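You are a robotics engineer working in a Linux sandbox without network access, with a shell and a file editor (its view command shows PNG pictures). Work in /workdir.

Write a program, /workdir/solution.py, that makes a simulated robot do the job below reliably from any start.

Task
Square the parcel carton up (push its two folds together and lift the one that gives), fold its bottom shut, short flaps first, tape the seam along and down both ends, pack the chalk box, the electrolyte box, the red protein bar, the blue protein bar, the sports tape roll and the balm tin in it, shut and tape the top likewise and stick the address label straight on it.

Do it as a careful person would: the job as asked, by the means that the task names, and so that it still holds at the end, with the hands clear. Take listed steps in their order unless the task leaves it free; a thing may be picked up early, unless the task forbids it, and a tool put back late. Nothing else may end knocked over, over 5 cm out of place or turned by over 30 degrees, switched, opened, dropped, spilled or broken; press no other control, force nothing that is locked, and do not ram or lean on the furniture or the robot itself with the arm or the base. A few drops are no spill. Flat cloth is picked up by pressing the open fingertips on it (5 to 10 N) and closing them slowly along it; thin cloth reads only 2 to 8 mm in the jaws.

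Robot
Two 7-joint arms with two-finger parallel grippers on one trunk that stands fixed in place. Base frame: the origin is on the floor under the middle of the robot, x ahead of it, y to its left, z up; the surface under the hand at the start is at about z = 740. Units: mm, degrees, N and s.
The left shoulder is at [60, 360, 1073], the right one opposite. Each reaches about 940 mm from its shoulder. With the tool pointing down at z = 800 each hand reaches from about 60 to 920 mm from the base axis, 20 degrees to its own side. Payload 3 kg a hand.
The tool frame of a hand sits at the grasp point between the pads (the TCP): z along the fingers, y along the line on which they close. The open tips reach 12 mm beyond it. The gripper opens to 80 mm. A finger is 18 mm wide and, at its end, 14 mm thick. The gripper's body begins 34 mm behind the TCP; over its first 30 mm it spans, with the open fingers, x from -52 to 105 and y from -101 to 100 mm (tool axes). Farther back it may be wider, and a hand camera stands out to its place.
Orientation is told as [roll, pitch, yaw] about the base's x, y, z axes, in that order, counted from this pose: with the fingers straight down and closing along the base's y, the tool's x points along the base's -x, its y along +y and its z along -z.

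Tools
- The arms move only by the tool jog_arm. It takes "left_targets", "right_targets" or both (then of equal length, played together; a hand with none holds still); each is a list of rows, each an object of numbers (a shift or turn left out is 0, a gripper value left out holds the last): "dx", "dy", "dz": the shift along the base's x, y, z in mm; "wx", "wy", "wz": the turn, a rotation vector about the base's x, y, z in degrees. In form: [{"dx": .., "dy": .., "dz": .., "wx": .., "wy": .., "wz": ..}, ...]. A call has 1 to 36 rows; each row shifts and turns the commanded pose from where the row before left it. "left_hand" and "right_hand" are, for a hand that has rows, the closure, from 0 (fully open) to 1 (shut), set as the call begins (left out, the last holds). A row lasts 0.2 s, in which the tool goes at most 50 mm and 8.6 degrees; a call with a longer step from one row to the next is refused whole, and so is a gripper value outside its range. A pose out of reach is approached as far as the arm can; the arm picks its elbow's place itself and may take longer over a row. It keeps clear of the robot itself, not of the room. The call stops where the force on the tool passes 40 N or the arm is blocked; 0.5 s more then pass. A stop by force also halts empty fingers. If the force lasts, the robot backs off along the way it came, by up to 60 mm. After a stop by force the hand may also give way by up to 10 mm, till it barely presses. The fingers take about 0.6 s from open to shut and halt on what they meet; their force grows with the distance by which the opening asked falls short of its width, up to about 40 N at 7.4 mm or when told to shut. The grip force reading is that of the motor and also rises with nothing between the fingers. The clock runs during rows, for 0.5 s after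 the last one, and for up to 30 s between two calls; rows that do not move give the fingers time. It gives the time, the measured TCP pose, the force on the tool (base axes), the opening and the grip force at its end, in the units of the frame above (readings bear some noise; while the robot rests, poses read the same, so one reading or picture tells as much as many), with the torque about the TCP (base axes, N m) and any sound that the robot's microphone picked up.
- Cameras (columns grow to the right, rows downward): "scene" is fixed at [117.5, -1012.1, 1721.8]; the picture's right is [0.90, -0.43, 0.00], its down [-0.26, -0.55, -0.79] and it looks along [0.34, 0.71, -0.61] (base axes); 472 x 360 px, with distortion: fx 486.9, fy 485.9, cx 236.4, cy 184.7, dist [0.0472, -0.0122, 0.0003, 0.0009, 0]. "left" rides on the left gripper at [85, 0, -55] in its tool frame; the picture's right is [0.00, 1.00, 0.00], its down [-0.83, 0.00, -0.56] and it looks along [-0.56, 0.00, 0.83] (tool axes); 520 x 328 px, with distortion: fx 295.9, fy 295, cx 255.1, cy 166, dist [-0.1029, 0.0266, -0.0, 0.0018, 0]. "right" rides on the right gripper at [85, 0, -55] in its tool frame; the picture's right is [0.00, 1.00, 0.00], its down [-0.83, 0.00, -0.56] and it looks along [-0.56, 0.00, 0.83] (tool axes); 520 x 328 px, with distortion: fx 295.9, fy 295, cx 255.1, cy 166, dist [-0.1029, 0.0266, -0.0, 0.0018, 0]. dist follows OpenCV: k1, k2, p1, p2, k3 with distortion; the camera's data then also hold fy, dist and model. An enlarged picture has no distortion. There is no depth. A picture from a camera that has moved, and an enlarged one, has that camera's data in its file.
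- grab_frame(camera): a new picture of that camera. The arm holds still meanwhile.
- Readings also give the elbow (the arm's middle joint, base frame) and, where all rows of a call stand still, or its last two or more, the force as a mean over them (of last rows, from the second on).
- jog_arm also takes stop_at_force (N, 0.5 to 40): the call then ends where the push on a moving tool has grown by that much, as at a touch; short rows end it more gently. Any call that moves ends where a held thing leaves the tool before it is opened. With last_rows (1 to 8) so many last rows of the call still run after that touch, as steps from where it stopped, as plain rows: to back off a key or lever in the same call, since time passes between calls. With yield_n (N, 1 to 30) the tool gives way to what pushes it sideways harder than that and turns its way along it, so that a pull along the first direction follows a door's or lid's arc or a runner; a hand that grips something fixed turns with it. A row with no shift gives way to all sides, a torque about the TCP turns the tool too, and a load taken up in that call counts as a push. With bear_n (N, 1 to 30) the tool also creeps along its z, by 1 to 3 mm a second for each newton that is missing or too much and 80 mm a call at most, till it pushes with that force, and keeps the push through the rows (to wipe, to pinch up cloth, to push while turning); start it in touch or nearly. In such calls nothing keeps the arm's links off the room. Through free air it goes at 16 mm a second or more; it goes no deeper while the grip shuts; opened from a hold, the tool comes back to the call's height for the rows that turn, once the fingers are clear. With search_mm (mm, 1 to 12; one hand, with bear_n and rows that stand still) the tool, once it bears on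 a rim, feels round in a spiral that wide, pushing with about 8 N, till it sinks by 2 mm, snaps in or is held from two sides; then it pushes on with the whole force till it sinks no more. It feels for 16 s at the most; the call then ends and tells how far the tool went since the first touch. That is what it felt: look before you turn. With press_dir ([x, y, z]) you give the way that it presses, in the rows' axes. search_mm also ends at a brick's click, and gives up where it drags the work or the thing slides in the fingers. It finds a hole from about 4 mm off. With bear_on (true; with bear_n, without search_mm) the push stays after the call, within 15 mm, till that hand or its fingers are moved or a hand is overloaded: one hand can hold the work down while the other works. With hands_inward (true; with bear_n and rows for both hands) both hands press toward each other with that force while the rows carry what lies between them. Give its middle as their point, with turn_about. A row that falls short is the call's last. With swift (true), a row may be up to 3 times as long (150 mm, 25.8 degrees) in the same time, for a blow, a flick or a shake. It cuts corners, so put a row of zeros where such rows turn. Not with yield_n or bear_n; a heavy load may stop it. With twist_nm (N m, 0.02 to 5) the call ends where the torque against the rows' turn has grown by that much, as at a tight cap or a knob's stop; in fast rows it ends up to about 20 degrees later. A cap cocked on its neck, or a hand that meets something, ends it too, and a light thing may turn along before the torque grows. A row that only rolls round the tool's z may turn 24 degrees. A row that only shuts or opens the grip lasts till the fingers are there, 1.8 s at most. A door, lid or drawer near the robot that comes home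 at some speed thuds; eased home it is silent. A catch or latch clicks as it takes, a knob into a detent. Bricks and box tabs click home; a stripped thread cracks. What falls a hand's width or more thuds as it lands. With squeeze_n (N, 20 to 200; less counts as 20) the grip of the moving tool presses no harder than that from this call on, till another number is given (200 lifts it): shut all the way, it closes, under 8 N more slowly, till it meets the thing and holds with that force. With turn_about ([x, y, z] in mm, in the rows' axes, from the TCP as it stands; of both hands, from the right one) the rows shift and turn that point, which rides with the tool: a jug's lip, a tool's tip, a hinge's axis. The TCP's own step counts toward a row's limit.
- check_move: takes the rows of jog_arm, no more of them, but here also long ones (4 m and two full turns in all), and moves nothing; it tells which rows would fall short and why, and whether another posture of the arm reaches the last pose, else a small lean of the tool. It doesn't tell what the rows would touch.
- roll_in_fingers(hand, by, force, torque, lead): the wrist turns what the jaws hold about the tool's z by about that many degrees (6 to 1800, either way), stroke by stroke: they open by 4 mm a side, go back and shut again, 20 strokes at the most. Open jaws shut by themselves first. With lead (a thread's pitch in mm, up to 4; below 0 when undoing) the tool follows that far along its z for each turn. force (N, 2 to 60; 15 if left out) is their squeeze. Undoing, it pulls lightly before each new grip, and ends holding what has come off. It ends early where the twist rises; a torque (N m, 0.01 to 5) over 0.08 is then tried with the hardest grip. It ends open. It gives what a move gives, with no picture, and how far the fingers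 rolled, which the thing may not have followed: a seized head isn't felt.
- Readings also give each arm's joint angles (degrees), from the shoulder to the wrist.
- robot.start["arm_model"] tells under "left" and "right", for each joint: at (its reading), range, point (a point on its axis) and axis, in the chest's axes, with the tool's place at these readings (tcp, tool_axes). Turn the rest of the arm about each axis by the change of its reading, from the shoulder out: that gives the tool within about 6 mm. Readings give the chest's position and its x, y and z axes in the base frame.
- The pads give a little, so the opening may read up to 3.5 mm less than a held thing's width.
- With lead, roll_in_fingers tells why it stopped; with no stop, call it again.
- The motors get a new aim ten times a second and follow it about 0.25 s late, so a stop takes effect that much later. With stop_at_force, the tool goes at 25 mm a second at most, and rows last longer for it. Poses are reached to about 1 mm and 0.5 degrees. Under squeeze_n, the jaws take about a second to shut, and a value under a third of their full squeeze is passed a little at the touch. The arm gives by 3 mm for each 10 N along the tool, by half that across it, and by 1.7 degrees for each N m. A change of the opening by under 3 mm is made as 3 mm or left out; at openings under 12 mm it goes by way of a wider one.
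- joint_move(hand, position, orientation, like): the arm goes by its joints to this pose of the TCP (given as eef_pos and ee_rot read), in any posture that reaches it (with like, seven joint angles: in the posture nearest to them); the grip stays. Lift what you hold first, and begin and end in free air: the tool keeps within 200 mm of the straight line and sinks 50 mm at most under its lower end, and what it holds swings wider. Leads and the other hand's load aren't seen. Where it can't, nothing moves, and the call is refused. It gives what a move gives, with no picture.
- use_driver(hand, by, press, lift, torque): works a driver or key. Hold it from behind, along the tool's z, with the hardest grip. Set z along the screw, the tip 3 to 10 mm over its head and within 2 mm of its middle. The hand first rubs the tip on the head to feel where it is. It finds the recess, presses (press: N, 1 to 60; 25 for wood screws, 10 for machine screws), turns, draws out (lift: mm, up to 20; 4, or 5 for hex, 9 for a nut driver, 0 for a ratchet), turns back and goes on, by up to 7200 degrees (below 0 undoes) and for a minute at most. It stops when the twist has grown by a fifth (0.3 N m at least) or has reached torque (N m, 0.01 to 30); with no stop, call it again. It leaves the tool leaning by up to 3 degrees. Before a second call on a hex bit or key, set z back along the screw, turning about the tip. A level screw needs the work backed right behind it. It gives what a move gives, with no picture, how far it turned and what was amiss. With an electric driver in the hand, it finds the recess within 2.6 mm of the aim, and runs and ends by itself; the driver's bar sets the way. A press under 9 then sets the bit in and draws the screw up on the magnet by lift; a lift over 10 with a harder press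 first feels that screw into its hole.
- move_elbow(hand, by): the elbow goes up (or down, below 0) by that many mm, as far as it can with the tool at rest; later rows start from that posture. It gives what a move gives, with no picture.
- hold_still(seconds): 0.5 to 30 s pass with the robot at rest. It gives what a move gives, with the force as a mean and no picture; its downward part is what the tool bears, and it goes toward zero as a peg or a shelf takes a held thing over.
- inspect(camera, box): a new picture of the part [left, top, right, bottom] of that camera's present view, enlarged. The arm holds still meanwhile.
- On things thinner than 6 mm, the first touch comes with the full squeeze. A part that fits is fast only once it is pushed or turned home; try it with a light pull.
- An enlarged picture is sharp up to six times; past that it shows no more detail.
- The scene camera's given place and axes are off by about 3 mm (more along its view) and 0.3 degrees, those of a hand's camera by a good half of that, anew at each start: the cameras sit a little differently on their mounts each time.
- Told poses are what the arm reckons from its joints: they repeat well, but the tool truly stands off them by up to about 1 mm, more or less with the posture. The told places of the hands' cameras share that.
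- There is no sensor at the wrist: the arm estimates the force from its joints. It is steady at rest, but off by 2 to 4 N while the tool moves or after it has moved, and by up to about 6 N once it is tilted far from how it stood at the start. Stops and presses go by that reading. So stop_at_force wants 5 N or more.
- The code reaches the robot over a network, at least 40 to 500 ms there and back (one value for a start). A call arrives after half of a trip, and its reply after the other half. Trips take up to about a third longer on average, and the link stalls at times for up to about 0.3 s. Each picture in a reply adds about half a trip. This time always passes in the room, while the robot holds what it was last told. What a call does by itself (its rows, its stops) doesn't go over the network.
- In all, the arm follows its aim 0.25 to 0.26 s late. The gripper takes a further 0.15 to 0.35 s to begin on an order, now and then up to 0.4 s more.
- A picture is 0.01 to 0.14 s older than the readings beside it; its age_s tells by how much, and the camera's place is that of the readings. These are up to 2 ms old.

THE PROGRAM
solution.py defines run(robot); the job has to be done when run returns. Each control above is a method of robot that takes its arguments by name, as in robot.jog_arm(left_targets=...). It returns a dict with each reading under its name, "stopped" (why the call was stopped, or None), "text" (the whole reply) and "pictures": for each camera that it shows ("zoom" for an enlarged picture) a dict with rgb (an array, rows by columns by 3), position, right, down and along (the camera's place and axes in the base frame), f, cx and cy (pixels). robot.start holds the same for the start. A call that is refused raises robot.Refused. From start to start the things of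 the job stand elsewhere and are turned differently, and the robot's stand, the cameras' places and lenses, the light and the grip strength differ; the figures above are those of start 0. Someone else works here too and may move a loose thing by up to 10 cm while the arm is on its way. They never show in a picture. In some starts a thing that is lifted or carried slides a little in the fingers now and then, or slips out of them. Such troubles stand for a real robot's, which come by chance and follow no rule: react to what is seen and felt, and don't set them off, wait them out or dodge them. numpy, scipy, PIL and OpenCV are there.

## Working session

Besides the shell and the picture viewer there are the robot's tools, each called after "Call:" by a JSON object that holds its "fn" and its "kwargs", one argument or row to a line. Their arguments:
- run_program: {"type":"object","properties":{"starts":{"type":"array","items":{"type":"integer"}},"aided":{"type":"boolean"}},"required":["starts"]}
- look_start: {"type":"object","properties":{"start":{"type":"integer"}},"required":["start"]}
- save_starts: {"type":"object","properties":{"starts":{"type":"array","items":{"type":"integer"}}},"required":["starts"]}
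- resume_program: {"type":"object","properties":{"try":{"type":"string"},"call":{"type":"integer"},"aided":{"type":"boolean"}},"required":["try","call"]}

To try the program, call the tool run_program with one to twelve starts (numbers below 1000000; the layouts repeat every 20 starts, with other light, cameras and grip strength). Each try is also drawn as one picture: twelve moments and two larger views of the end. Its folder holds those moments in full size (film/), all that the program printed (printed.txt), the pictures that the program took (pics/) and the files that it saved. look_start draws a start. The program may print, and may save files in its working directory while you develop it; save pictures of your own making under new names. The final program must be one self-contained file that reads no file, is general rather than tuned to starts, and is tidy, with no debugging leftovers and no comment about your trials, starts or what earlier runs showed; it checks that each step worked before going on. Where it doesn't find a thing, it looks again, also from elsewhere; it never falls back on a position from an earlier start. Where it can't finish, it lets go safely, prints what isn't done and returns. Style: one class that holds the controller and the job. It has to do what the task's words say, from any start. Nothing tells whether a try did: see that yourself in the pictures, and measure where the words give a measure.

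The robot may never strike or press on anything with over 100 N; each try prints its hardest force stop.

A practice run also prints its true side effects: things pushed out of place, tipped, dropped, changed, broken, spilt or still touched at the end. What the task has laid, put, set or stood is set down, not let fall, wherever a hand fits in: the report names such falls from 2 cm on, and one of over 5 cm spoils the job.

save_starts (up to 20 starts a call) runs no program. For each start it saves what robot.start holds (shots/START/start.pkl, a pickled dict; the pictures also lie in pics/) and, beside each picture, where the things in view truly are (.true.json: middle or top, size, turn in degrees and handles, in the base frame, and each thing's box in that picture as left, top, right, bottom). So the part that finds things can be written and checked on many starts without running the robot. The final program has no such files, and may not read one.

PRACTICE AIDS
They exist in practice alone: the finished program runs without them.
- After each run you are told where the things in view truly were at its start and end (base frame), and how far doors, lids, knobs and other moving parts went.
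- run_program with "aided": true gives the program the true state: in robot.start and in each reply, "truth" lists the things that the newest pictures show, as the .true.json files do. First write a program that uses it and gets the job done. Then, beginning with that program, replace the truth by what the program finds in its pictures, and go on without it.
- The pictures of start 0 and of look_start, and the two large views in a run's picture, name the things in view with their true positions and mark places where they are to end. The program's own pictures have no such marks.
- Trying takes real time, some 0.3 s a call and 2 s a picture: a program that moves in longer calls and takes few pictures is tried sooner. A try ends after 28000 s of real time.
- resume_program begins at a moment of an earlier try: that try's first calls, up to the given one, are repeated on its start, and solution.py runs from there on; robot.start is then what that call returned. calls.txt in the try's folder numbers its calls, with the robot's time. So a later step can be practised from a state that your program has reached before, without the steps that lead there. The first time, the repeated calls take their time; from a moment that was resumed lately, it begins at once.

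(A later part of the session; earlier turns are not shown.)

Call:
{"fn": "run_program", "kwargs": {
  "starts": [101,106,113,104,107,108,111,116],
  "aided": true
}}

```text
start 101: the program ran to its end; ended at 1463 s after 660 calls; force stops 0; side effects: none; picture: runs/087_start101/film.png
truly, at the start (base frame, mm): parcel carton middle [546.0, 3.0, 742.0], turned -90.0 degrees; chalk box middle [511.0, 180.0, 757.0], turned -9.0 degrees; parcel carton inside top [501.0, 3.0, 828.0], turned -90.0 degrees; electrolyte box middle [708.0, 193.0, 753.0], turned 92.0 degrees; red protein bar middle [404.0, 189.0, 749.0], turned 68.0 degrees; blue protein bar middle [753.0, 55.0, 749.0], turned 24.0 degrees; sports tape roll middle [513.0, 303.0, 752.0], turned 113.0 degrees; balm tin middle [510.0, 398.0, 751.0], turned 117.0 degrees; address label middle [661.0, -542.0, 815.0], turned -101.0 degrees; parcel carton back wall middle [545.0, -167.0, 752.0], turned to 178.0 degrees (shut 90.0, open 0.0); parcel carton back bottom flap middle [451.0, -166.0, 752.0], turned to 0.0 degrees (shut 90.0, open 0.0); parcel carton back top flap middle [639.0, -167.0, 752.0], turned to 0.0 degrees (shut 90.0, open 0.0); parcel carton right bottom flap middle [455.0, -202.0, 745.0], turned to -0.0 degrees (shut 90.0, open 0.0); parcel carton left wall middle [546.0, 38.0, 749.0], turned to 2.0 degrees (shut 90.0, open 0.0); parcel carton front bottom flap middle [452.0, 3.0, 742.0], turned to 0.0 degrees (shut 90.0, open 0.0); parcel carton left bottom flap middle [456.0, 39.0, 749.0], turned to 0.0 degrees (shut 90.0, open 0.0)
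truly, at the end (base frame, mm): parcel carton middle [592.0, -27.0, 792.0], turned -62.0 degrees; address label middle [476.0, -88.0, 845.0], turned 27.0 degrees
truly, parts that move: parcel carton back wall turns from 90 (shut) to 0 (open) degrees: 178 at the start, 47.3 to 178 on the way, 90.1 at the end; parcel carton back bottom flap turns from 90 (shut) to 0 (open) degrees: 0 at the start, -2 to 90.3 on the way, 90 at the end; parcel carton back top flap turns from 90 (shut) to 0 (open) degrees: 0 at the start, -2.3 to 90.3 on the way, 90.2 at the end; parcel carton right bottom flap turns from 90 (shut) to 0 (open) degrees: -0 at the start, -0 to 119.4 on the way, 89.7 at the end; parcel carton left wall turns from 90 (shut) to 0 (open) degrees: 2 at the start, 2 to 132.7 on the way, 89.9 at the end; parcel carton front bottom flap turns from 90 (shut) to 0 (open) degrees: 0 at the start, -2.1 to 90.3 on the way, 90 at the end; parcel carton left bottom flap turns from 90 (shut) to 0 (open) degrees: 0 at the start, 0 to 120.3 on the way, 89.7 at the end; parcel carton right wall turns from 90 (shut) to 0 (open) degrees: 2 at the start, 2 to 132.7 on the way, 89.9 at the end
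Trouble in trying to pack the electrolyte box: stopped in row 6 (left hand): the held thing left the tool; the commanded pose is now the measured one
Trouble in trying to pack the red protein bar: stopped in row 3 (left hand): the held thing left the tool; the commanded pose is now the measured one
The parcel is packed, taped and labelled.

start 106: the program ran to its end; ended at 1271 s after 650 calls; force stops 0; side effects: none; picture: runs/087_start106/film.png
truly, at the start (base frame, mm): parcel carton middle [438.0, 65.0, 742.0], turned -90.0 degrees; chalk box middle [661.0, 186.0, 757.0], turned 110.0 degrees; parcel carton inside top [393.0, 65.0, 828.0], turned -90.0 degrees; electrolyte box middle [588.0, 417.0, 753.0], turned 66.0 degrees; red protein bar middle [304.0, 367.0, 749.0], turned 71.0 degrees; blue protein bar middle [439.0, 227.0, 749.0], turned 19.0 degrees; sports tape roll middle [598.0, 275.0, 752.0], turned 23.0 degrees; balm tin middle [440.0, 392.0, 751.0], turned -114.0 degrees; address label middle [513.0, -465.0, 815.0], turned -90.0 degrees; parcel carton back top flap middle [532.0, -105.0, 752.0], turned to 0.0 degrees (shut 90.0, open 0.0); parcel carton back wall middle [438.0, -105.0, 752.0], turned to 178.0 degrees (shut 90.0, open 0.0); parcel carton right top flap middle [528.0, -140.0, 745.0], turned to -0.0 degrees (shut 90.0, open 0.0); parcel carton right wall middle [438.0, -140.0, 745.0], turned to 2.0 degrees (shut 90.0, open 0.0); parcel carton back bottom flap middle [344.0, -105.0, 752.0], turned to 0.0 degrees (shut 90.0, open 0.0); parcel carton front top flap middle [532.0, 65.0, 742.0], turned to 0.0 degrees (shut 90.0, open 0.0); parcel carton right bottom flap middle [348.0, -140.0, 745.0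], turned to -0.0 degrees (shut 90.0, open 0.0)
truly, at the end (base frame, mm): parcel carton middle [572.0, 3.0, 792.0], turned -61.0 degrees; address label middle [465.0, -63.0, 845.0], turned 30.0 degrees
truly, parts that move: parcel carton back top flap turns from 90 (shut) to 0 (open) degrees: 0 at the start, -2.2 to 90.3 on the way, 90.2 at the end; parcel carton back wall turns from 90 (shut) to 0 (open) degrees: 178 at the start, 47.2 to 178 on the way, 90.2 at the end; parcel carton right top flap turns from 90 (shut) to 0 (open) degrees: -0 at the start, -0 to 120.4 on the way, 89.9 at the end; parcel carton right wall turns from 90 (shut) to 0 (open) degrees: 2 at the start, 2 to 132.8 on the way, 89.8 at the end; parcel carton back bottom flap turns from 90 (shut) to 0 (open) degrees: 0 at the start, -2.1 to 90.3 on the way, 90 at the end; parcel carton front top flap turns from 90 (shut) to 0 (open) degrees: 0 at the start, -2 to 90.3 on the way, 90.2 at the end; parcel carton right bottom flap turns from 90 (shut) to 0 (open) degrees: -0 at the start, -0.5 to 119 on the way, 89.7 at the end; parcel carton left wall turns from 90 (shut) to 0 (open) degrees: 2 at the start, 2 to 132.8 on the way, 89.8 at the end
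The parcel is packed, taped and labelled.

start 113: the program ran to its end; ended at 1518 s after 660 calls; force stops 0; side effects: none; picture: runs/087_start113/film.png
truly, at the start (base frame, mm): parcel carton middle [391.0, 59.0, 742.0], turned -85.0 degrees; chalk box middle [428.0, 339.0, 757.0], turned 5.0 degrees; parcel carton inside top [347.0, 55.0, 828.0], turned -85.0 degrees; electrolyte box middle [609.0, -71.0, 753.0], turned 123.0 degrees; red protein bar middle [468.0, 274.0, 749.0], turned 178.0 degrees; blue protein bar middle [555.0, 387.0, 749.0], turned 158.0 degrees; sports tape roll middle [416.0, 454.0, 752.0], turned 99.0 degrees; balm tin middle [301.0, 271.0, 751.0], turned -42.0 degrees; address label middle [549.0, -471.0, 815.0], turned -87.0 degrees; parcel carton back top flap middle [500.0, -102.0, 752.0], turned to 0.0 degrees (shut 90.0, open 0.0); parcel carton right top flap middle [500.0, -137.0, 745.0], turned to -0.0 degrees (shut 90.0, open 0.0); parcel carton back wall middle [407.0, -110.0, 752.0], turned to 178.0 degrees (shut 90.0, open 0.0); parcel carton right wall middle [410.0, -145.0, 745.0], turned to 2.0 degrees (shut 90.0, open 0.0); red tape gun middle [529.0, -290.0, 769.0], turned 2.0 degrees; parcel carton front top flap middle [485.0, 68.0, 742.0], turned to 0.0 degrees (shut 90.0, open 0.0); parcel carton left top flap middle [477.0, 102.0, 749.0], turned to 0.0 degrees (shut 90.0, open 0.0)
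truly, at the end (base frame, mm): parcel carton middle [594.0, 12.0, 792.0], turned -59.0 degrees; address label middle [487.0, -62.0, 845.0], turned 31.0 degrees
truly, parts that move: parcel carton back top flap turns from 90 (shut) to 0 (open) degrees: 0 at the start, -2.9 to 90.3 on the way, 90.2 at the end; parcel carton right top flap turns from 90 (shut) to 0 (open) degrees: -0 at the start, -0 to 119.6 on the way, 89.9 at the end; parcel carton back wall turns from 90 (shut) to 0 (open) degrees: 178 at the start, 46.6 to 178 on the way, 90.1 at the end; parcel carton right wall turns from 90 (shut) to 0 (open) degrees: 2 at the start, 2 to 133.4 on the way, 89.9 at the end; parcel carton front top flap turns from 90 (shut) to 0 (open) degrees: 0 at the start, -2 to 90.3 on the way, 90.2 at the end; parcel carton left top flap turns from 90 (shut) to 0 (open) degrees: 0 at the start, 0 to 119.8 on the way, 89.9 at the end; parcel carton right bottom flap turns from 90 (shut) to 0 (open) degrees: -0 at the start, -0.1 to 119.3 on the way, 89.7 at the end; parcel carton back bottom flap turns from 90 (shut) to 0 (open) degrees: 0 at the start, -2.3 to 90.3 on the way, 90 at the end
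The parcel is packed, taped and labelled.

start 104: the program ran to its end; ended at 1265 s after 690 calls; force stops 0; side effects: none; picture: runs/087_start104/film.png
truly, at the start (base frame, mm): parcel carton middle [488.0, 65.0, 742.0], turned -90.0 degrees; chalk box middle [519.0, 475.0, 757.0], turned 150.0 degrees; parcel carton inside top [443.0, 65.0, 828.0], turned -90.0 degrees; electrolyte box middle [626.0, 402.0, 753.0], turned -99.0 degrees; red protein bar middle [570.0, 239.0, 749.0], turned -102.0 degrees; blue protein bar middle [410.0, 431.0, 749.0], turned -109.0 degrees; sports tape roll middle [677.0, 268.0, 752.0], turned -38.0 degrees; balm tin middle [513.0, 369.0, 751.0], turned -104.0 degrees; address label middle [563.0, -465.0, 815.0], turned -90.0 degrees; parcel carton back wall middle [488.0, -105.0, 752.0], turned to 178.0 degrees (shut 90.0, open 0.0); parcel carton back bottom flap middle [394.0, -105.0, 752.0], turned to 0.0 degrees (shut 90.0, open 0.0); parcel carton right wall middle [488.0, -140.0, 745.0], turned to 2.0 degrees (shut 90.0, open 0.0); parcel carton back top flap middle [582.0, -105.0, 752.0], turned to 0.0 degrees (shut 90.0, open 0.0); parcel carton right bottom flap middle [398.0, -140.0, 745.0], turned to -0.0 degrees (shut 90.0, open 0.0); parcel carton left wall middle [488.0, 100.0, 749.0], turned to 2.0 degrees (shut 90.0, open 0.0); parcel carton front bottom flap middle [394.0, 65.0, 742.0], turned to 0.0 degrees (shut 90.0, open 0.0)
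truly, at the end (base frame, mm): parcel carton middle [608.0, 14.0, 792.0], turned -63.0 degrees; address label middle [493.0, -45.0, 845.0], turned 28.0 degrees
truly, parts that move: parcel carton back wall turns from 90 (shut) to 0 (open) degrees: 178 at the start, 47.6 to 178 on the way, 90.1 at the end; parcel carton back bottom flap turns from 90 (shut) to 0 (open) degrees: 0 at the start, -2.4 to 90.3 on the way, 90 at the end; parcel carton right wall turns from 90 (shut) to 0 (open) degrees: 2 at the start, 2 to 132.4 on the way, 89.9 at the end; parcel carton back top flap turns from 90 (shut) to 0 (open) degrees: 0 at the start, -2.1 to 90.3 on the way, 90.2 at the end; parcel carton right bottom flap turns from 90 (shut) to 0 (open) degrees: -0 at the start, -0 to 118.6 on the way, 89.7 at the end; parcel carton left wall turns from 90 (shut) to 0 (open) degrees: 2 at the start, 2 to 132.4 on the way, 89.9 at the end; parcel carton front bottom flap turns from 90 (shut) to 0 (open) degrees: 0 at the start, -2.3 to 90.3 on the way, 90 at the end; parcel carton right top flap turns from 90 (shut) to 0 (open) degrees: -0 at the start, -0 to 119.1 on the way, 89.9 at the end
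Trouble in trying to pack the red protein bar: the red protein bar does not stay in one place
Trouble in trying to pack the red protein bar: the red protein bar does not stay in one place
The parcel is packed, taped and labelled.

start 107: the program ran to its end; ended at 1404 s after 693 calls; force stops 0; side effects: none; picture: runs/087_start107/film.png
truly, at the start (base frame, mm): parcel carton middle [456.0, 113.0, 742.0], turned -87.0 degrees; chalk box middle [623.0, 224.0, 757.0], turned 122.0 degrees; parcel carton inside top [411.0, 110.0, 828.0], turned -87.0 degrees; electrolyte box middle [390.0, 329.0, 753.0], turned 46.0 degrees; red protein bar middle [302.0, 433.0, 749.0], turned 143.0 degrees; blue protein bar middle [395.0, 511.0, 749.0], turned -84.0 degrees; sports tape roll middle [633.0, 379.0, 752.0], turned -94.0 degrees; balm tin middle [520.0, 412.0, 751.0], turned -19.0 degrees; address label middle [458.0, -406.0, 815.0], turned -94.0 degrees; parcel carton back top flap middle [558.0, -52.0, 752.0], turned to 0.0 degrees (shut 90.0, open 0.0); leaflet middle [785.0, 82.0, 873.0], turned -89.0 degrees; parcel carton front top flap middle [549.0, 118.0, 742.0], turned to 0.0 degrees (shut 90.0, open 0.0); parcel carton back wall middle [465.0, -57.0, 752.0], turned to 178.0 degrees (shut 90.0, open 0.0); parcel carton left top flap middle [544.0, 152.0, 749.0], turned to 0.0 degrees (shut 90.0, open 0.0); parcel carton left wall middle [454.0, 148.0, 749.0], turned to 2.0 degrees (shut 90.0, open 0.0); parcel carton right wall middle [467.0, -92.0, 745.0], turned to 2.0 degrees (shut 90.0, open 0.0)
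truly, at the end (base frame, mm): parcel carton middle [587.0, 55.0, 792.0], turned -62.0 degrees; address label middle [458.0, -406.0, 815.0], turned -94.0 degrees; label feeder middle [484.0, -408.0, 777.0], turned -94.0 degrees; red tape gun middle [478.0, -223.0, 769.0], turned -1.0 degrees; parcel carton right wall middle [567.0, -94.0, 792.0], turned to 89.9 degrees (shut 90.0, open 0.0); green shaker cup middle [563.0, -728.0, 817.0], turned -90.0 degrees; parcel carton right top flap middle [547.0, -56.0, 839.0], turned to 90.0 degrees (shut 90.0, open 0.0); parcel carton back wall middle [433.0, -27.0, 792.0], turned to 90.1 degrees (shut 90.0, open 0.0); blue shaker cup middle [653.0, -683.0, 817.0], turned -90.0 degrees; parcel carton back top flap middle [471.0, -7.0, 843.0], turned to 90.3 degrees (shut 90.0, open 0.0); parcel carton left top flap middle [473.0, 83.0, 839.0], turned to 90.0 degrees (shut 90.0, open 0.0)
truly, parts that move: parcel carton back top flap turns from 90 (shut) to 0 (open) degrees: 0 at the start, -3.7 to 90.3 on the way, 90.3 at the end; parcel carton front top flap turns from 90 (shut) to 0 (open) degrees: 0 at the start, -2.1 to 90.3 on the way, 90.2 at the end; parcel carton back wall turns from 90 (shut) to 0 (open) degrees: 178 at the start, 47 to 178 on the way, 90.1 at the end; parcel carton left top flap turns from 90 (shut) to 0 (open) degrees: 0 at the start, 0 to 118.8 on the way, 90 at the end; parcel carton left wall turns from 90 (shut) to 0 (open) degrees: 2 at the start, 2 to 133 on the way, 89.9 at the end; parcel carton right wall turns from 90 (shut) to 0 (open) degrees: 2 at the start, 2 to 133 on the way, 89.9 at the end; parcel carton right top flap turns from 90 (shut) to 0 (open) degrees: -0 at the start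, -0 to 119.7 on the way, 90 at the end; parcel carton right bottom flap turns from 90 (shut) to 0 (open) degrees: -0 at the start, -0 to 120.2 on the way, 89.7 at the end
Trouble in trying to take the label: right hand out of reach, approached as far as the arm can: row 2 (row 2: the arm would meet the robot's body; short by 5.0 mm and 0.0 degrees)
Trouble in trying to take the label: right hand out of reach, approached as far as the arm can: row 3 (row 3: the arm would meet the robot's body; short by 15.0 mm and 0.0 degrees)
Trouble in trying to take the label: right hand out of reach, approached as far as the arm can: row 2 (row 2: the arm would meet the robot's body; short by 4.0 mm and 0.0 degrees)
Trouble in trying to take the label: right hand out of reach, approached as far as the arm can: row 2 (row 2: the arm would meet the robot's body; short by 4.0 mm and 0.0 degrees)

start 108: the program ran to its end; ended at 932 s after 440 calls; force stops 0; side effects: nut bar is still touched; picture: runs/087_start108/film.png
truly, at the start (base frame, mm): parcel carton middle [661.0, 30.0, 742.0], turned -117.0 degrees; chalk box middle [561.0, 460.0, 757.0], turned -175.0 degrees; parcel carton inside top [621.0, 50.0, 828.0], turned -117.0 degrees; electrolyte box middle [722.0, 309.0, 753.0], turned 175.0 degrees; red protein bar middle [549.0, 341.0, 749.0], turned 23.0 degrees; blue protein bar middle [822.0, 171.0, 749.0], turned -81.0 degrees; sports tape roll middle [732.0, 475.0, 752.0], turned 108.0 degrees; balm tin middle [500.0, 251.0, 751.0], turned -15.0 degrees; address label middle [794.0, -465.0, 815.0], turned -93.0 degrees; parcel carton back bottom flap middle [500.0, -79.0, 752.0], turned to 0.0 degrees (shut 90.0, open 0.0); parcel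 carton right bottom flap middle [488.0, -112.0, 745.0], turned to -0.0 degrees (shut 90.0, open 0.0); parcel carton back wall middle [584.0, -121.0, 752.0], turned to 178.0 degrees (shut 90.0, open 0.0); parcel carton right wall middle [568.0, -153.0, 745.0], turned to 2.0 degrees (shut 90.0, open 0.0); parcel carton front bottom flap middle [577.0, 73.0, 742.0], turned to 0.0 degrees (shut 90.0, open 0.0); parcel carton left bottom flap middle [597.0, 102.0, 749.0], turned to 0.0 degrees (shut 90.0, open 0.0); parcel carton back top flap middle [667.0, -164.0, 752.0], turned to 0.0 degrees (shut 90.0, open 0.0)
truly, at the end (base frame, mm): parcel carton middle [663.0, 17.0, 792.0], turned -63.0 degrees; chalk box middle [629.0, 1.0, 761.0], turned -154.0 degrees; red protein bar middle [613.0, 312.0, 756.0], turned -42.0 degrees; blue protein bar middle [822.0, 171.0, 749.0], turned -81.0 degrees; sports tape roll middle [732.0, 475.0, 752.0], turned 108.0 degrees; balm tin middle [500.0, 251.0, 751.0], turned -15.0 degrees; address label middle [794.0, -465.0, 815.0], turned -93.0 degrees; parcel carton left wall middle [530.0, 87.0, 792.0], turned to 90.0 degrees (shut 90.0, open 0.0); parcel carton left top flap middle [530.0, 87.0, 882.0], turned to -0.0 degrees (shut 90.0, open 0.0); parcel carton left bottom flap middle [549.0, 48.0, 746.0], turned to 89.9 degrees (shut 90.0, open 0.0); parcel carton front bottom flap middle [624.0, -3.0, 742.0], turned to 90.1 degrees (shut 90.0, open 0.0); parcel carton front top flap middle [664.0, 17.0, 886.0], turned to -1.3 degrees (shut 90.0, open 0.0); parcel carton back wall middle [508.0, -61.0, 792.0], turned to 90.0 degrees (shut 90.0, open 0.0); parcel carton right bottom flap middle [621.0, -92.0, 746.0], turned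 to 89.9 degrees (shut 90.0, open 0.0); parcel carton back top flap middle [508.0, -61.0, 886.0], turned to 0.9 degrees (shut 90.0, open 0.0); parcel carton right top flap middle [640.0, -131.0, 882.0], turned to -0.0 degrees (shut 90.0, open 0.0)
truly, parts that move: parcel carton back bottom flap turns from 90 (shut) to 0 (open) degrees: 0 at the start, -1.6 to 90.2 on the way, 90.1 at the end; parcel carton right bottom flap turns from 90 (shut) to 0 (open) degrees: -0 at the start, -0 to 120.1 on the way, 89.9 at the end; parcel carton back wall turns from 90 (shut) to 0 (open) degrees: 178 at the start, 47.2 to 178 on the way, 90 at the end; parcel carton right wall turns from 90 (shut) to 0 (open) degrees: 2 at the start, 2 to 132.8 on the way, 90 at the end; parcel carton front bottom flap turns from 90 (shut) to 0 (open) degrees: 0 at the start, -1.5 to 90.3 on the way, 90.1 at the end; parcel carton left bottom flap turns from 90 (shut) to 0 (open) degrees: 0 at the start, 0 to 119.9 on the way, 89.9 at the end; parcel carton back top flap turns from 90 (shut) to 0 (open) degrees: 0 at the start, 0 to 1.1 on the way, 0.9 at the end; parcel carton left wall turns from 90 (shut) to 0 (open) degrees: 2 at the start, 2 to 132.8 on the way, 90 at the end
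Trouble in trying to pack the red protein bar: stopped (left hand): the held thing left the tool; the commanded pose is now the measured one
Trouble in trying to pack the red protein bar: stopped (left hand): the held thing left the tool; the commanded pose is now the measured one
Trouble in trying to pack the red protein bar: the red protein bar is not in the fingers
Trouble in trying to pack the red protein bar: the red protein bar is not in the fingers

start 111: the program ran to its end; ended at 952 s after 492 calls; force stops 0; side effects: starter front top is still touched; picture: runs/087_start111/film.png
truly, at the start (base frame, mm): chalk box middle [649.0, 121.0, 757.0], turned -161.0 degrees; parcel carton inside top [449.0, -64.0, 828.0], turned -77.0 degrees; electrolyte box middle [674.0, 249.0, 753.0], turned 44.0 degrees; red protein bar middle [470.0, 218.0, 749.0], turned 99.0 degrees; blue protein bar middle [731.0, 18.0, 749.0], turned -64.0 degrees; sports tape roll middle [417.0, 349.0, 752.0], turned -122.0 degrees; balm tin middle [555.0, 301.0, 751.0], turned 106.0 degrees; address label middle [570.0, -622.0, 815.0], turned -68.0 degrees; parcel carton back top flap middle [622.0, -198.0, 752.0], turned to 0.0 degrees (shut 90.0, open 0.0); parcel carton back wall middle [531.0, -219.0, 752.0], turned to 178.0 degrees (shut 90.0, open 0.0); parcel carton back bottom flap middle [439.0, -241.0, 752.0], turned to 0.0 degrees (shut 90.0, open 0.0); parcel carton front top flap middle [583.0, -32.0, 742.0], turned to 0.0 degrees (shut 90.0, open 0.0); parcel carton left top flap middle [572.0, 1.0, 749.0], turned to 0.0 degrees (shut 90.0, open 0.0); parcel carton left wall middle [484.0, -20.0, 749.0], turned to 2.0 degrees (shut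 90.0, open 0.0); red tape gun middle [513.0, -440.0, 769.0], turned 0.0 degrees; parcel carton front bottom flap middle [401.0, -75.0, 742.0], turned to 0.0 degrees (shut 90.0, open 0.0)
truly, at the end (base frame, mm): parcel carton middle [589.0, -5.0, 792.0], turned -63.0 degrees; chalk box middle [649.0, 121.0, 757.0], turned -161.0 degrees; parcel carton inside top [511.0, -45.0, 750.0], turned -63.0 degrees; electrolyte box middle [674.0, 249.0, 753.0], turned 44.0 degrees; red protein bar middle [470.0, 218.0, 749.0], turned 99.0 degrees; blue protein bar middle [731.0, 18.0, 749.0], turned -64.0 degrees; sports tape roll middle [417.0, 349.0, 752.0], turned -122.0 degrees; balm tin middle [555.0, 301.0, 751.0], turned 106.0 degrees; parcel carton front top flap middle [592.0, -4.0, 886.0], turned to -0.2 degrees (shut 90.0, open 0.0); parcel carton front bottom flap middle [550.0, -25.0, 743.0], turned to 90.2 degrees (shut 90.0, open 0.0); parcel carton left bottom flap middle [475.0, 25.0, 748.0], turned to 89.9 degrees (shut 90.0, open 0.0); parcel carton left wall middle [457.0, 64.0, 794.0], turned to 89.9 degrees (shut 90.0, open 0.0); parcel carton left top flap middle [459.0, 65.0, 884.0], turned to 0.0 degrees (shut 90.0, open 0.0); parcel carton right bottom flap middle [546.0, -115.0, 748.0], turned to 89.9 degrees (shut 90.0, open 0.0); parcel carton back bottom flap middle [472.0, -64.0, 745.0], turned to 90.2 degrees (shut 90.0, open 0.0); leaflet middle [904.0, -73.0, 873.0], turned -86.0 degrees
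truly, parts that move: parcel carton back top flap turns from 90 (shut) to 0 (open) degrees: 0 at the start, 0 to 1.9 on the way, 1.1 at the end; parcel carton back wall turns from 90 (shut) to 0 (open) degrees: 178 at the start, 47.1 to 178 on the way, 90.1 at the end; parcel carton back bottom flap turns from 90 (shut) to 0 (open) degrees: 0 at the start, -2.1 to 90.3 on the way, 90.2 at the end; parcel carton front top flap turns from 90 (shut) to 0 (open) degrees: 0 at the start, -0.9 to 1.4 on the way, -0.2 at the end; parcel carton left top flap turns from 90 (shut) to 0 (open) degrees: 0 at the start, 0 to 0 on the way, 0 at the end; parcel carton left wall turns from 90 (shut) to 0 (open) degrees: 2 at the start, 2 to 132.9 on the way, 89.9 at the end; parcel carton front bottom flap turns from 90 (shut) to 0 (open) degrees: 0 at the start, -1.2 to 90.3 on the way, 90.2 at the end; parcel carton left bottom flap turns from 90 (shut) to 0 (open) degrees: 0 at the start, 0 to 120.4 on the way, 89.9 at the end
Trouble in trying to tape the bottom: stopped (right hand): the held thing left the tool; the commanded pose is now the measured one
Trouble in trying to tape the bottom: stopped in row 2 (right hand): the force on the tool changed by as much as was asked; the commanded pose now lies on the row's line, as far along as the tool got
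Trouble in trying to tape the bottom: stopped in row 2 (right hand): the force on the tool changed by as much as was asked; the commanded pose now lies on the row's line, as far along as the tool got
Trouble in trying to pack the chalk box: stopped in row 5 (left hand): the arm was blocked (forearm on something outside); the commanded pose is now the measured one

start 116: the program ran to its end; ended at 1305 s after 638 calls; force stops 0; side effects: none; picture: runs/087_start116/film.png
truly, at the start (base frame, mm): parcel carton middle [488.0, 65.0, 742.0], turned -90.0 degrees; chalk box middle [370.0, 416.0, 757.0], turned 121.0 degrees; parcel carton inside top [443.0, 65.0, 828.0], turned -90.0 degrees; electrolyte box middle [720.0, 254.0, 753.0], turned 173.0 degrees; red protein bar middle [347.0, 294.0, 749.0], turned 64.0 degrees; blue protein bar middle [645.0, 397.0, 749.0], turned 117.0 degrees; sports tape roll middle [460.0, 467.0, 752.0], turned -81.0 degrees; balm tin middle [559.0, 424.0, 751.0], turned 13.0 degrees; address label middle [563.0, -465.0, 815.0], turned -90.0 degrees; parcel carton front top flap middle [582.0, 65.0, 742.0], turned to 0.0 degrees (shut 90.0, open 0.0); parcel carton back top flap middle [582.0, -105.0, 752.0], turned to 0.0 degrees (shut 90.0, open 0.0); parcel carton left top flap middle [578.0, 100.0, 749.0], turned to 0.0 degrees (shut 90.0, open 0.0); parcel carton back wall middle [488.0, -105.0, 752.0], turned to 178.0 degrees (shut 90.0, open 0.0); parcel carton left wall middle [488.0, 100.0, 749.0], turned to 2.0 degrees (shut 90.0, open 0.0); parcel carton right wall middle [488.0, -140.0, 745.0], turned to 2.0 degrees (shut 90.0, open 0.0); leaflet middle [857.0, -25.0, 873.0], turned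 -90.0 degrees
truly, at the end (base frame, mm): parcel carton middle [607.0, 12.0, 792.0], turned -62.0 degrees; address label middle [496.0, -55.0, 845.0], turned 27.0 degrees
truly, parts that move: parcel carton front top flap turns from 90 (shut) to 0 (open) degrees: 0 at the start, -1.5 to 90.3 on the way, 90.2 at the end; parcel carton back top flap turns from 90 (shut) to 0 (open) degrees: 0 at the start, -2.4 to 90.3 on the way, 90.2 at the end; parcel carton left top flap turns from 90 (shut) to 0 (open) degrees: 0 at the start, 0 to 119.9 on the way, 89.9 at the end; parcel carton back wall turns from 90 (shut) to 0 (open) degrees: 178 at the start, 46.8 to 178 on the way, 90.3 at the end; parcel carton left wall turns from 90 (shut) to 0 (open) degrees: 2 at the start, 2 to 133.2 on the way, 89.7 at the end; parcel carton right wall turns from 90 (shut) to 0 (open) degrees: 2 at the start, 2 to 133.2 on the way, 89.7 at the end; parcel carton right top flap turns from 90 (shut) to 0 (open) degrees: -0 at the start, -0 to 120.3 on the way, 89.9 at the end; parcel carton right bottom flap turns from 90 (shut) to 0 (open) degrees: -0 at the start, -0.1 to 119.7 on the way, 89.7 at the end
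The parcel is packed, taped and labelled.
```

```bash
cd /workdir
mkdir -p old/src12b && cp src/*.py old/src12b/; for s in 101 104 113 116; do echo "== $s"; grep -E "^[0-9]+ (tape|end q|rake)" runs/087_start$s/log.txt | cut -c1-20,66-84 | tr '\n' ';'; echo; done; sed -n '/== pack the red/,/TROUBLE/p' runs/087_start104/log.txt | cut -c1-100; echo; sed -n '/== pack the red/,$p' runs/087_start108/log.txt | sed -E 's/ L \[.*//' | cut -c1-130; echo; sed -n '/== tape the bottom/,$p' runs/087_start111/log.txt | grep -E "see tape|TROUB|lifted|inhand|  right|tape [0-9]|see OPEN" | sed -E 's/ L \[.*//' | cut -c1-130
```

```text
== 101
62 tape 56 52 58 61 | 63 63 63 65 55 55;158 tape 54 59 58 58 | 53 53 53 55 57 5;168 end q0.97 s 1.9 ] -62.0 90  L [-1,0;
== 104
67 tape 55 54 58 60 | 56 56 56 55 57 59;167 tape 55 54 56 58 | 49 48 52 51 59 5;177 end q0.97 s 0.6 -63.0 90  L [0,-2,0;
== 113
72 tape 65 66 63 64 | 62 61 63 62 56 57;121 rake [100.   0. 18 R [1,-3,1] o49.0;158 tape 60 61 63 62 | 59 58 57 59 54 5;168 end q0.96 s -5.4] -59.0 90  L [1,0,;
== 116
65 tape 55 53 54 54 | 44 42 44 44 57 57;79 rake [ 39. -10.  R [1,-1,-1] o49.0 m;97 rake [60.  0.  0.-1,1,-1] o49.0 m40;156 tape 50 52 52 53 | 43 41 42 41 58 5;166 end q0.98 s -6.5] -62.0 90  L [1,0,;
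== pack the red protein bar step 9 #352 t641
96   see red protein bar q0.99 [570, 245, 78] err 0.4 5.5 -0.2 
97   see red protein bar q0.99 [570, 235, 78] err -0.5 -3.7 0.1 
98   see red protein bar q0.99 [570, 244, 78] err 0.2 5.3 0.0 
99   see red protein bar q0.99 [569, 235, 78] err -0.6 -4.0 0.2 
100   see red protein bar q0.99 [570, 244, 78] err 0.4 5.2 0.1 
TROUBLE pack:1369 pick:1402 approach:859 Trouble('the red protein bar does not stay in one place')

== pack the red protein bar step 9 #330 t719
91   see red protein bar q0.98 [544, 338, 23] err -4.8 -3.4 0.0 
92   see red protein bar q0.88 [547, 338, 22] err -2.2 -2.8 -0.6 
93 room 25 #337 t732 
   STOPPED #342 joint_move stopped (left hand): the held thing left the tool; the commanded pose is now the measured one
TROUBLE pack:1371 put_in:1449 swing:713 _tj2:1622 Trouble('stopped (left hand): the held thing left the tool; the commanded pose i
94 trouble #343 t745 [663, 17, 792] -63.0 90 
     left [547, 338, 907] [26, 3, -23, 147, -11, 20, 35]
     right [471, -321, 1232] [12, -30, -10, 126, 8, 78, -68]
95   inside red protein bar 0.0000 ('true', 336, 131, 9, -4, 0)
96   see red protein bar q0.98 [545, 335, 22] err -4.8 -3.6 0.1 
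97   see red protein bar q0.89 [548, 336, 22] err -2.3 -2.6 -0.1 
98 room 25 #360 t778 
   STOPPED #366 joint_move stopped (left hand): the held thing left the tool; the commanded pose is now the measured one
TROUBLE pack:1371 put_in:1449 swing:713 _tj2:1622 Trouble('stopped (left hand): the held thing left the tool; the commanded pose i
99 trouble #367 t793 [663, 17, 792] -63.0 90 
     left [629, 306, 988] [-12, 7, 18, 125, -7, 42, -19]
     right [470, -322, 1232] [12, -30, -10, 126, 8, 78, -68]
100   inside red protein bar 0.0000 ('true', 283, 172, 16, 13, 90)
101   see red protein bar q0.85 [617, 310, -47] err 6.0 -0.3 2.8 
102   see red protein bar q0.00 [614, 307, -45] err 2.5 -3.5 4.7 FAIL
103   see red protein bar q0.73 [612, 310, -46] err 1.3 -0.1 3.7 
104   see red protein bar q0.64 [618, 301, 124] err 7.1 -9.2 -5.6 FAIL
105   see red protein bar q0.00 [614, 304, -42] err 3.3 -5.7 7.5 FAIL
106   see red protein bar q0.73 [612, 310, -46] err 1.1 0.2 4.3 
107   see red protein bar q0.64 [619, 302, 126] err 8.3 -8.3 -3.9 FAIL
108 room 25 #401 t855 
TROUBLE pack:1369 pick:1406 Trouble('the red protein bar is not in the fingers')
109 trouble #404 t863 [663, 17, 792] -63.0 90 
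     left [613, 310, 757] [-6, 34, 11, 129, 15, 8, -58]
     right [470, -320, 1232] [12, -30, -10, 126, 8, 78, -68]
110   inside red protein bar 0.0000 ('true', 283, 173, 16, 17, 90)
111   see red protein bar q0.00 [616, 306, -39] err 3.9 -5.3 7.5 FAIL
112   see red protein bar q0.72 [613, 311, -43] err 0.8 0.2 3.5 
113   see red protein bar q0.64 [620, 303, 129] err 7.7 -8.0 -5.4 FAIL
114   see red protein bar q0.00 [617, 306, -38] err 4.6 -5.0 7.7 FAIL
115   see red protein bar q0.71 [613, 311, -42] err 1.1 0.3 3.5 
116   see red protein bar q0.64 [620, 303, -51] err 8.1 -8.4 -5.5 FAIL
117 room 25 #437 t924 
TROUBLE pack:1369 pick:1406 Trouble('the red protein bar is not in the fingers')
118 trouble #440 t932 [663, 17, 792] -63.0 90 
     left [614, 311, 758] [-5, 34, 10, 129, 14, 8, -53]
     right [471, -321, 1232] [12, -30, -10, 127, 8, 78, -68]
end t932 cpu 32

44   see tape gun q0.99 [514, -440, 0] err 0.8 -0.2 0.5 
45   see tape gun q0.99 [513, -440, 1] err 0.0 -0.2 0.6 
46 lifted #168 t368 
47 inhand 0.98 [ 0.3  0.6 -0.2] #174 t380 [427, -77, 876] -63.0 90 
TROUBLE seal:1199 put_gun_away:1213 park:736 swing:713 _tj2:1622 Trouble('stopped (right hand): the held thing left the tool; the 
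     right [487, -462, 974] [-124, 62, 101, 154, -83, 48, -144]
62   see tape gun q0.00 None  FAIL
63   see tape gun q0.43 [440, -501, -14]  FAIL
64   see tape gun q0.00 None  FAIL
65   see tape gun q0.93 [537, -493, -3]  
66   see tape gun q0.00 [439, -503, -16] err -92.3 5.6 -15.5 FAIL
67   see tape gun q0.00 [440, -504, -13]  FAIL
68   see tape gun q0.00 None  FAIL
69   see tape gun q0.92 [537, -494, -3]  
TROUBLE seal:1197 take_gun:1242 approach:862 _move2:1617 Trouble("stopped in row 2 (right hand): the force on the tool changed by 
     right [491, -506, 819] [-111, 65, 71, 146, -112, 40, -131]
73   see tape gun q0.00 [440, -504, -16] err -92.4 6.2 -16.0 FAIL
74   see tape gun q0.00 [441, -504, -14]  FAIL
75   see tape gun q0.00 None  FAIL
76   see tape gun q0.93 [537, -494, -3]  
77   see tape gun q0.00 None  FAIL
78   see tape gun q0.00 [439, -504, -16] err -92.5 5.8 -15.8 FAIL
79   see tape gun q0.00 [441, -504, -14]  FAIL
80   see tape gun q0.00 None  FAIL
81   see tape gun q0.91 [538, -495, -4]  
TROUBLE seal:1197 take_gun:1242 approach:862 _move2:1617 Trouble("stopped in row 2 (right hand): the force on the tool changed by 
     right [492, -509, 819] [-111, 65, 71, 146, -112, 40, -131]
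85   see tape gun q0.00 [440, -504, -16] err -92.1 5.9 -15.8 FAIL
86   see tape gun q0.00 [440, -504, -14]  FAIL
87   see tape gun q0.00 None  FAIL
88   see tape gun q0.92 [538, -494, -4]  
89   see tape gun q0.00 None  FAIL
90   see tape gun q0.00 [440, -504, -16] err -92.8 5.9 -15.6 FAIL
91   see tape gun q0.00 [442, -504, -14]  FAIL
92   see tape gun q0.00 None  FAIL
93   see tape gun q0.93 [538, -494, -3]  
94   see tape gun q0.00 None  FAIL
95 lifted #386 t756 
96 inhand 0.98 [ 7.4  0.8 -0.9] #390 t763 [430, -79, 876] -63.0 90 
109 tape 59 52 55 55 82 81 80 82 81 82 80 81 82 83 83 86 84 83 83 | 69 68 69 68 58 59 60 61 63 64 65 67 67 69 70 71 73 73 74 #435 
120   see OPEN105 q0.98 [513, -41, 118, 0, 2, 3, 7] err 2.6 2.8 0.9 
TROUBLE pack:1369 pick:1404 _move2:1617 Trouble('stopped in row 5 (left hand): the arm was blocked (forearm on something outside);
     right [395, -336, 1232] [10, -44, -9, 136, 6, 82, -67]
```

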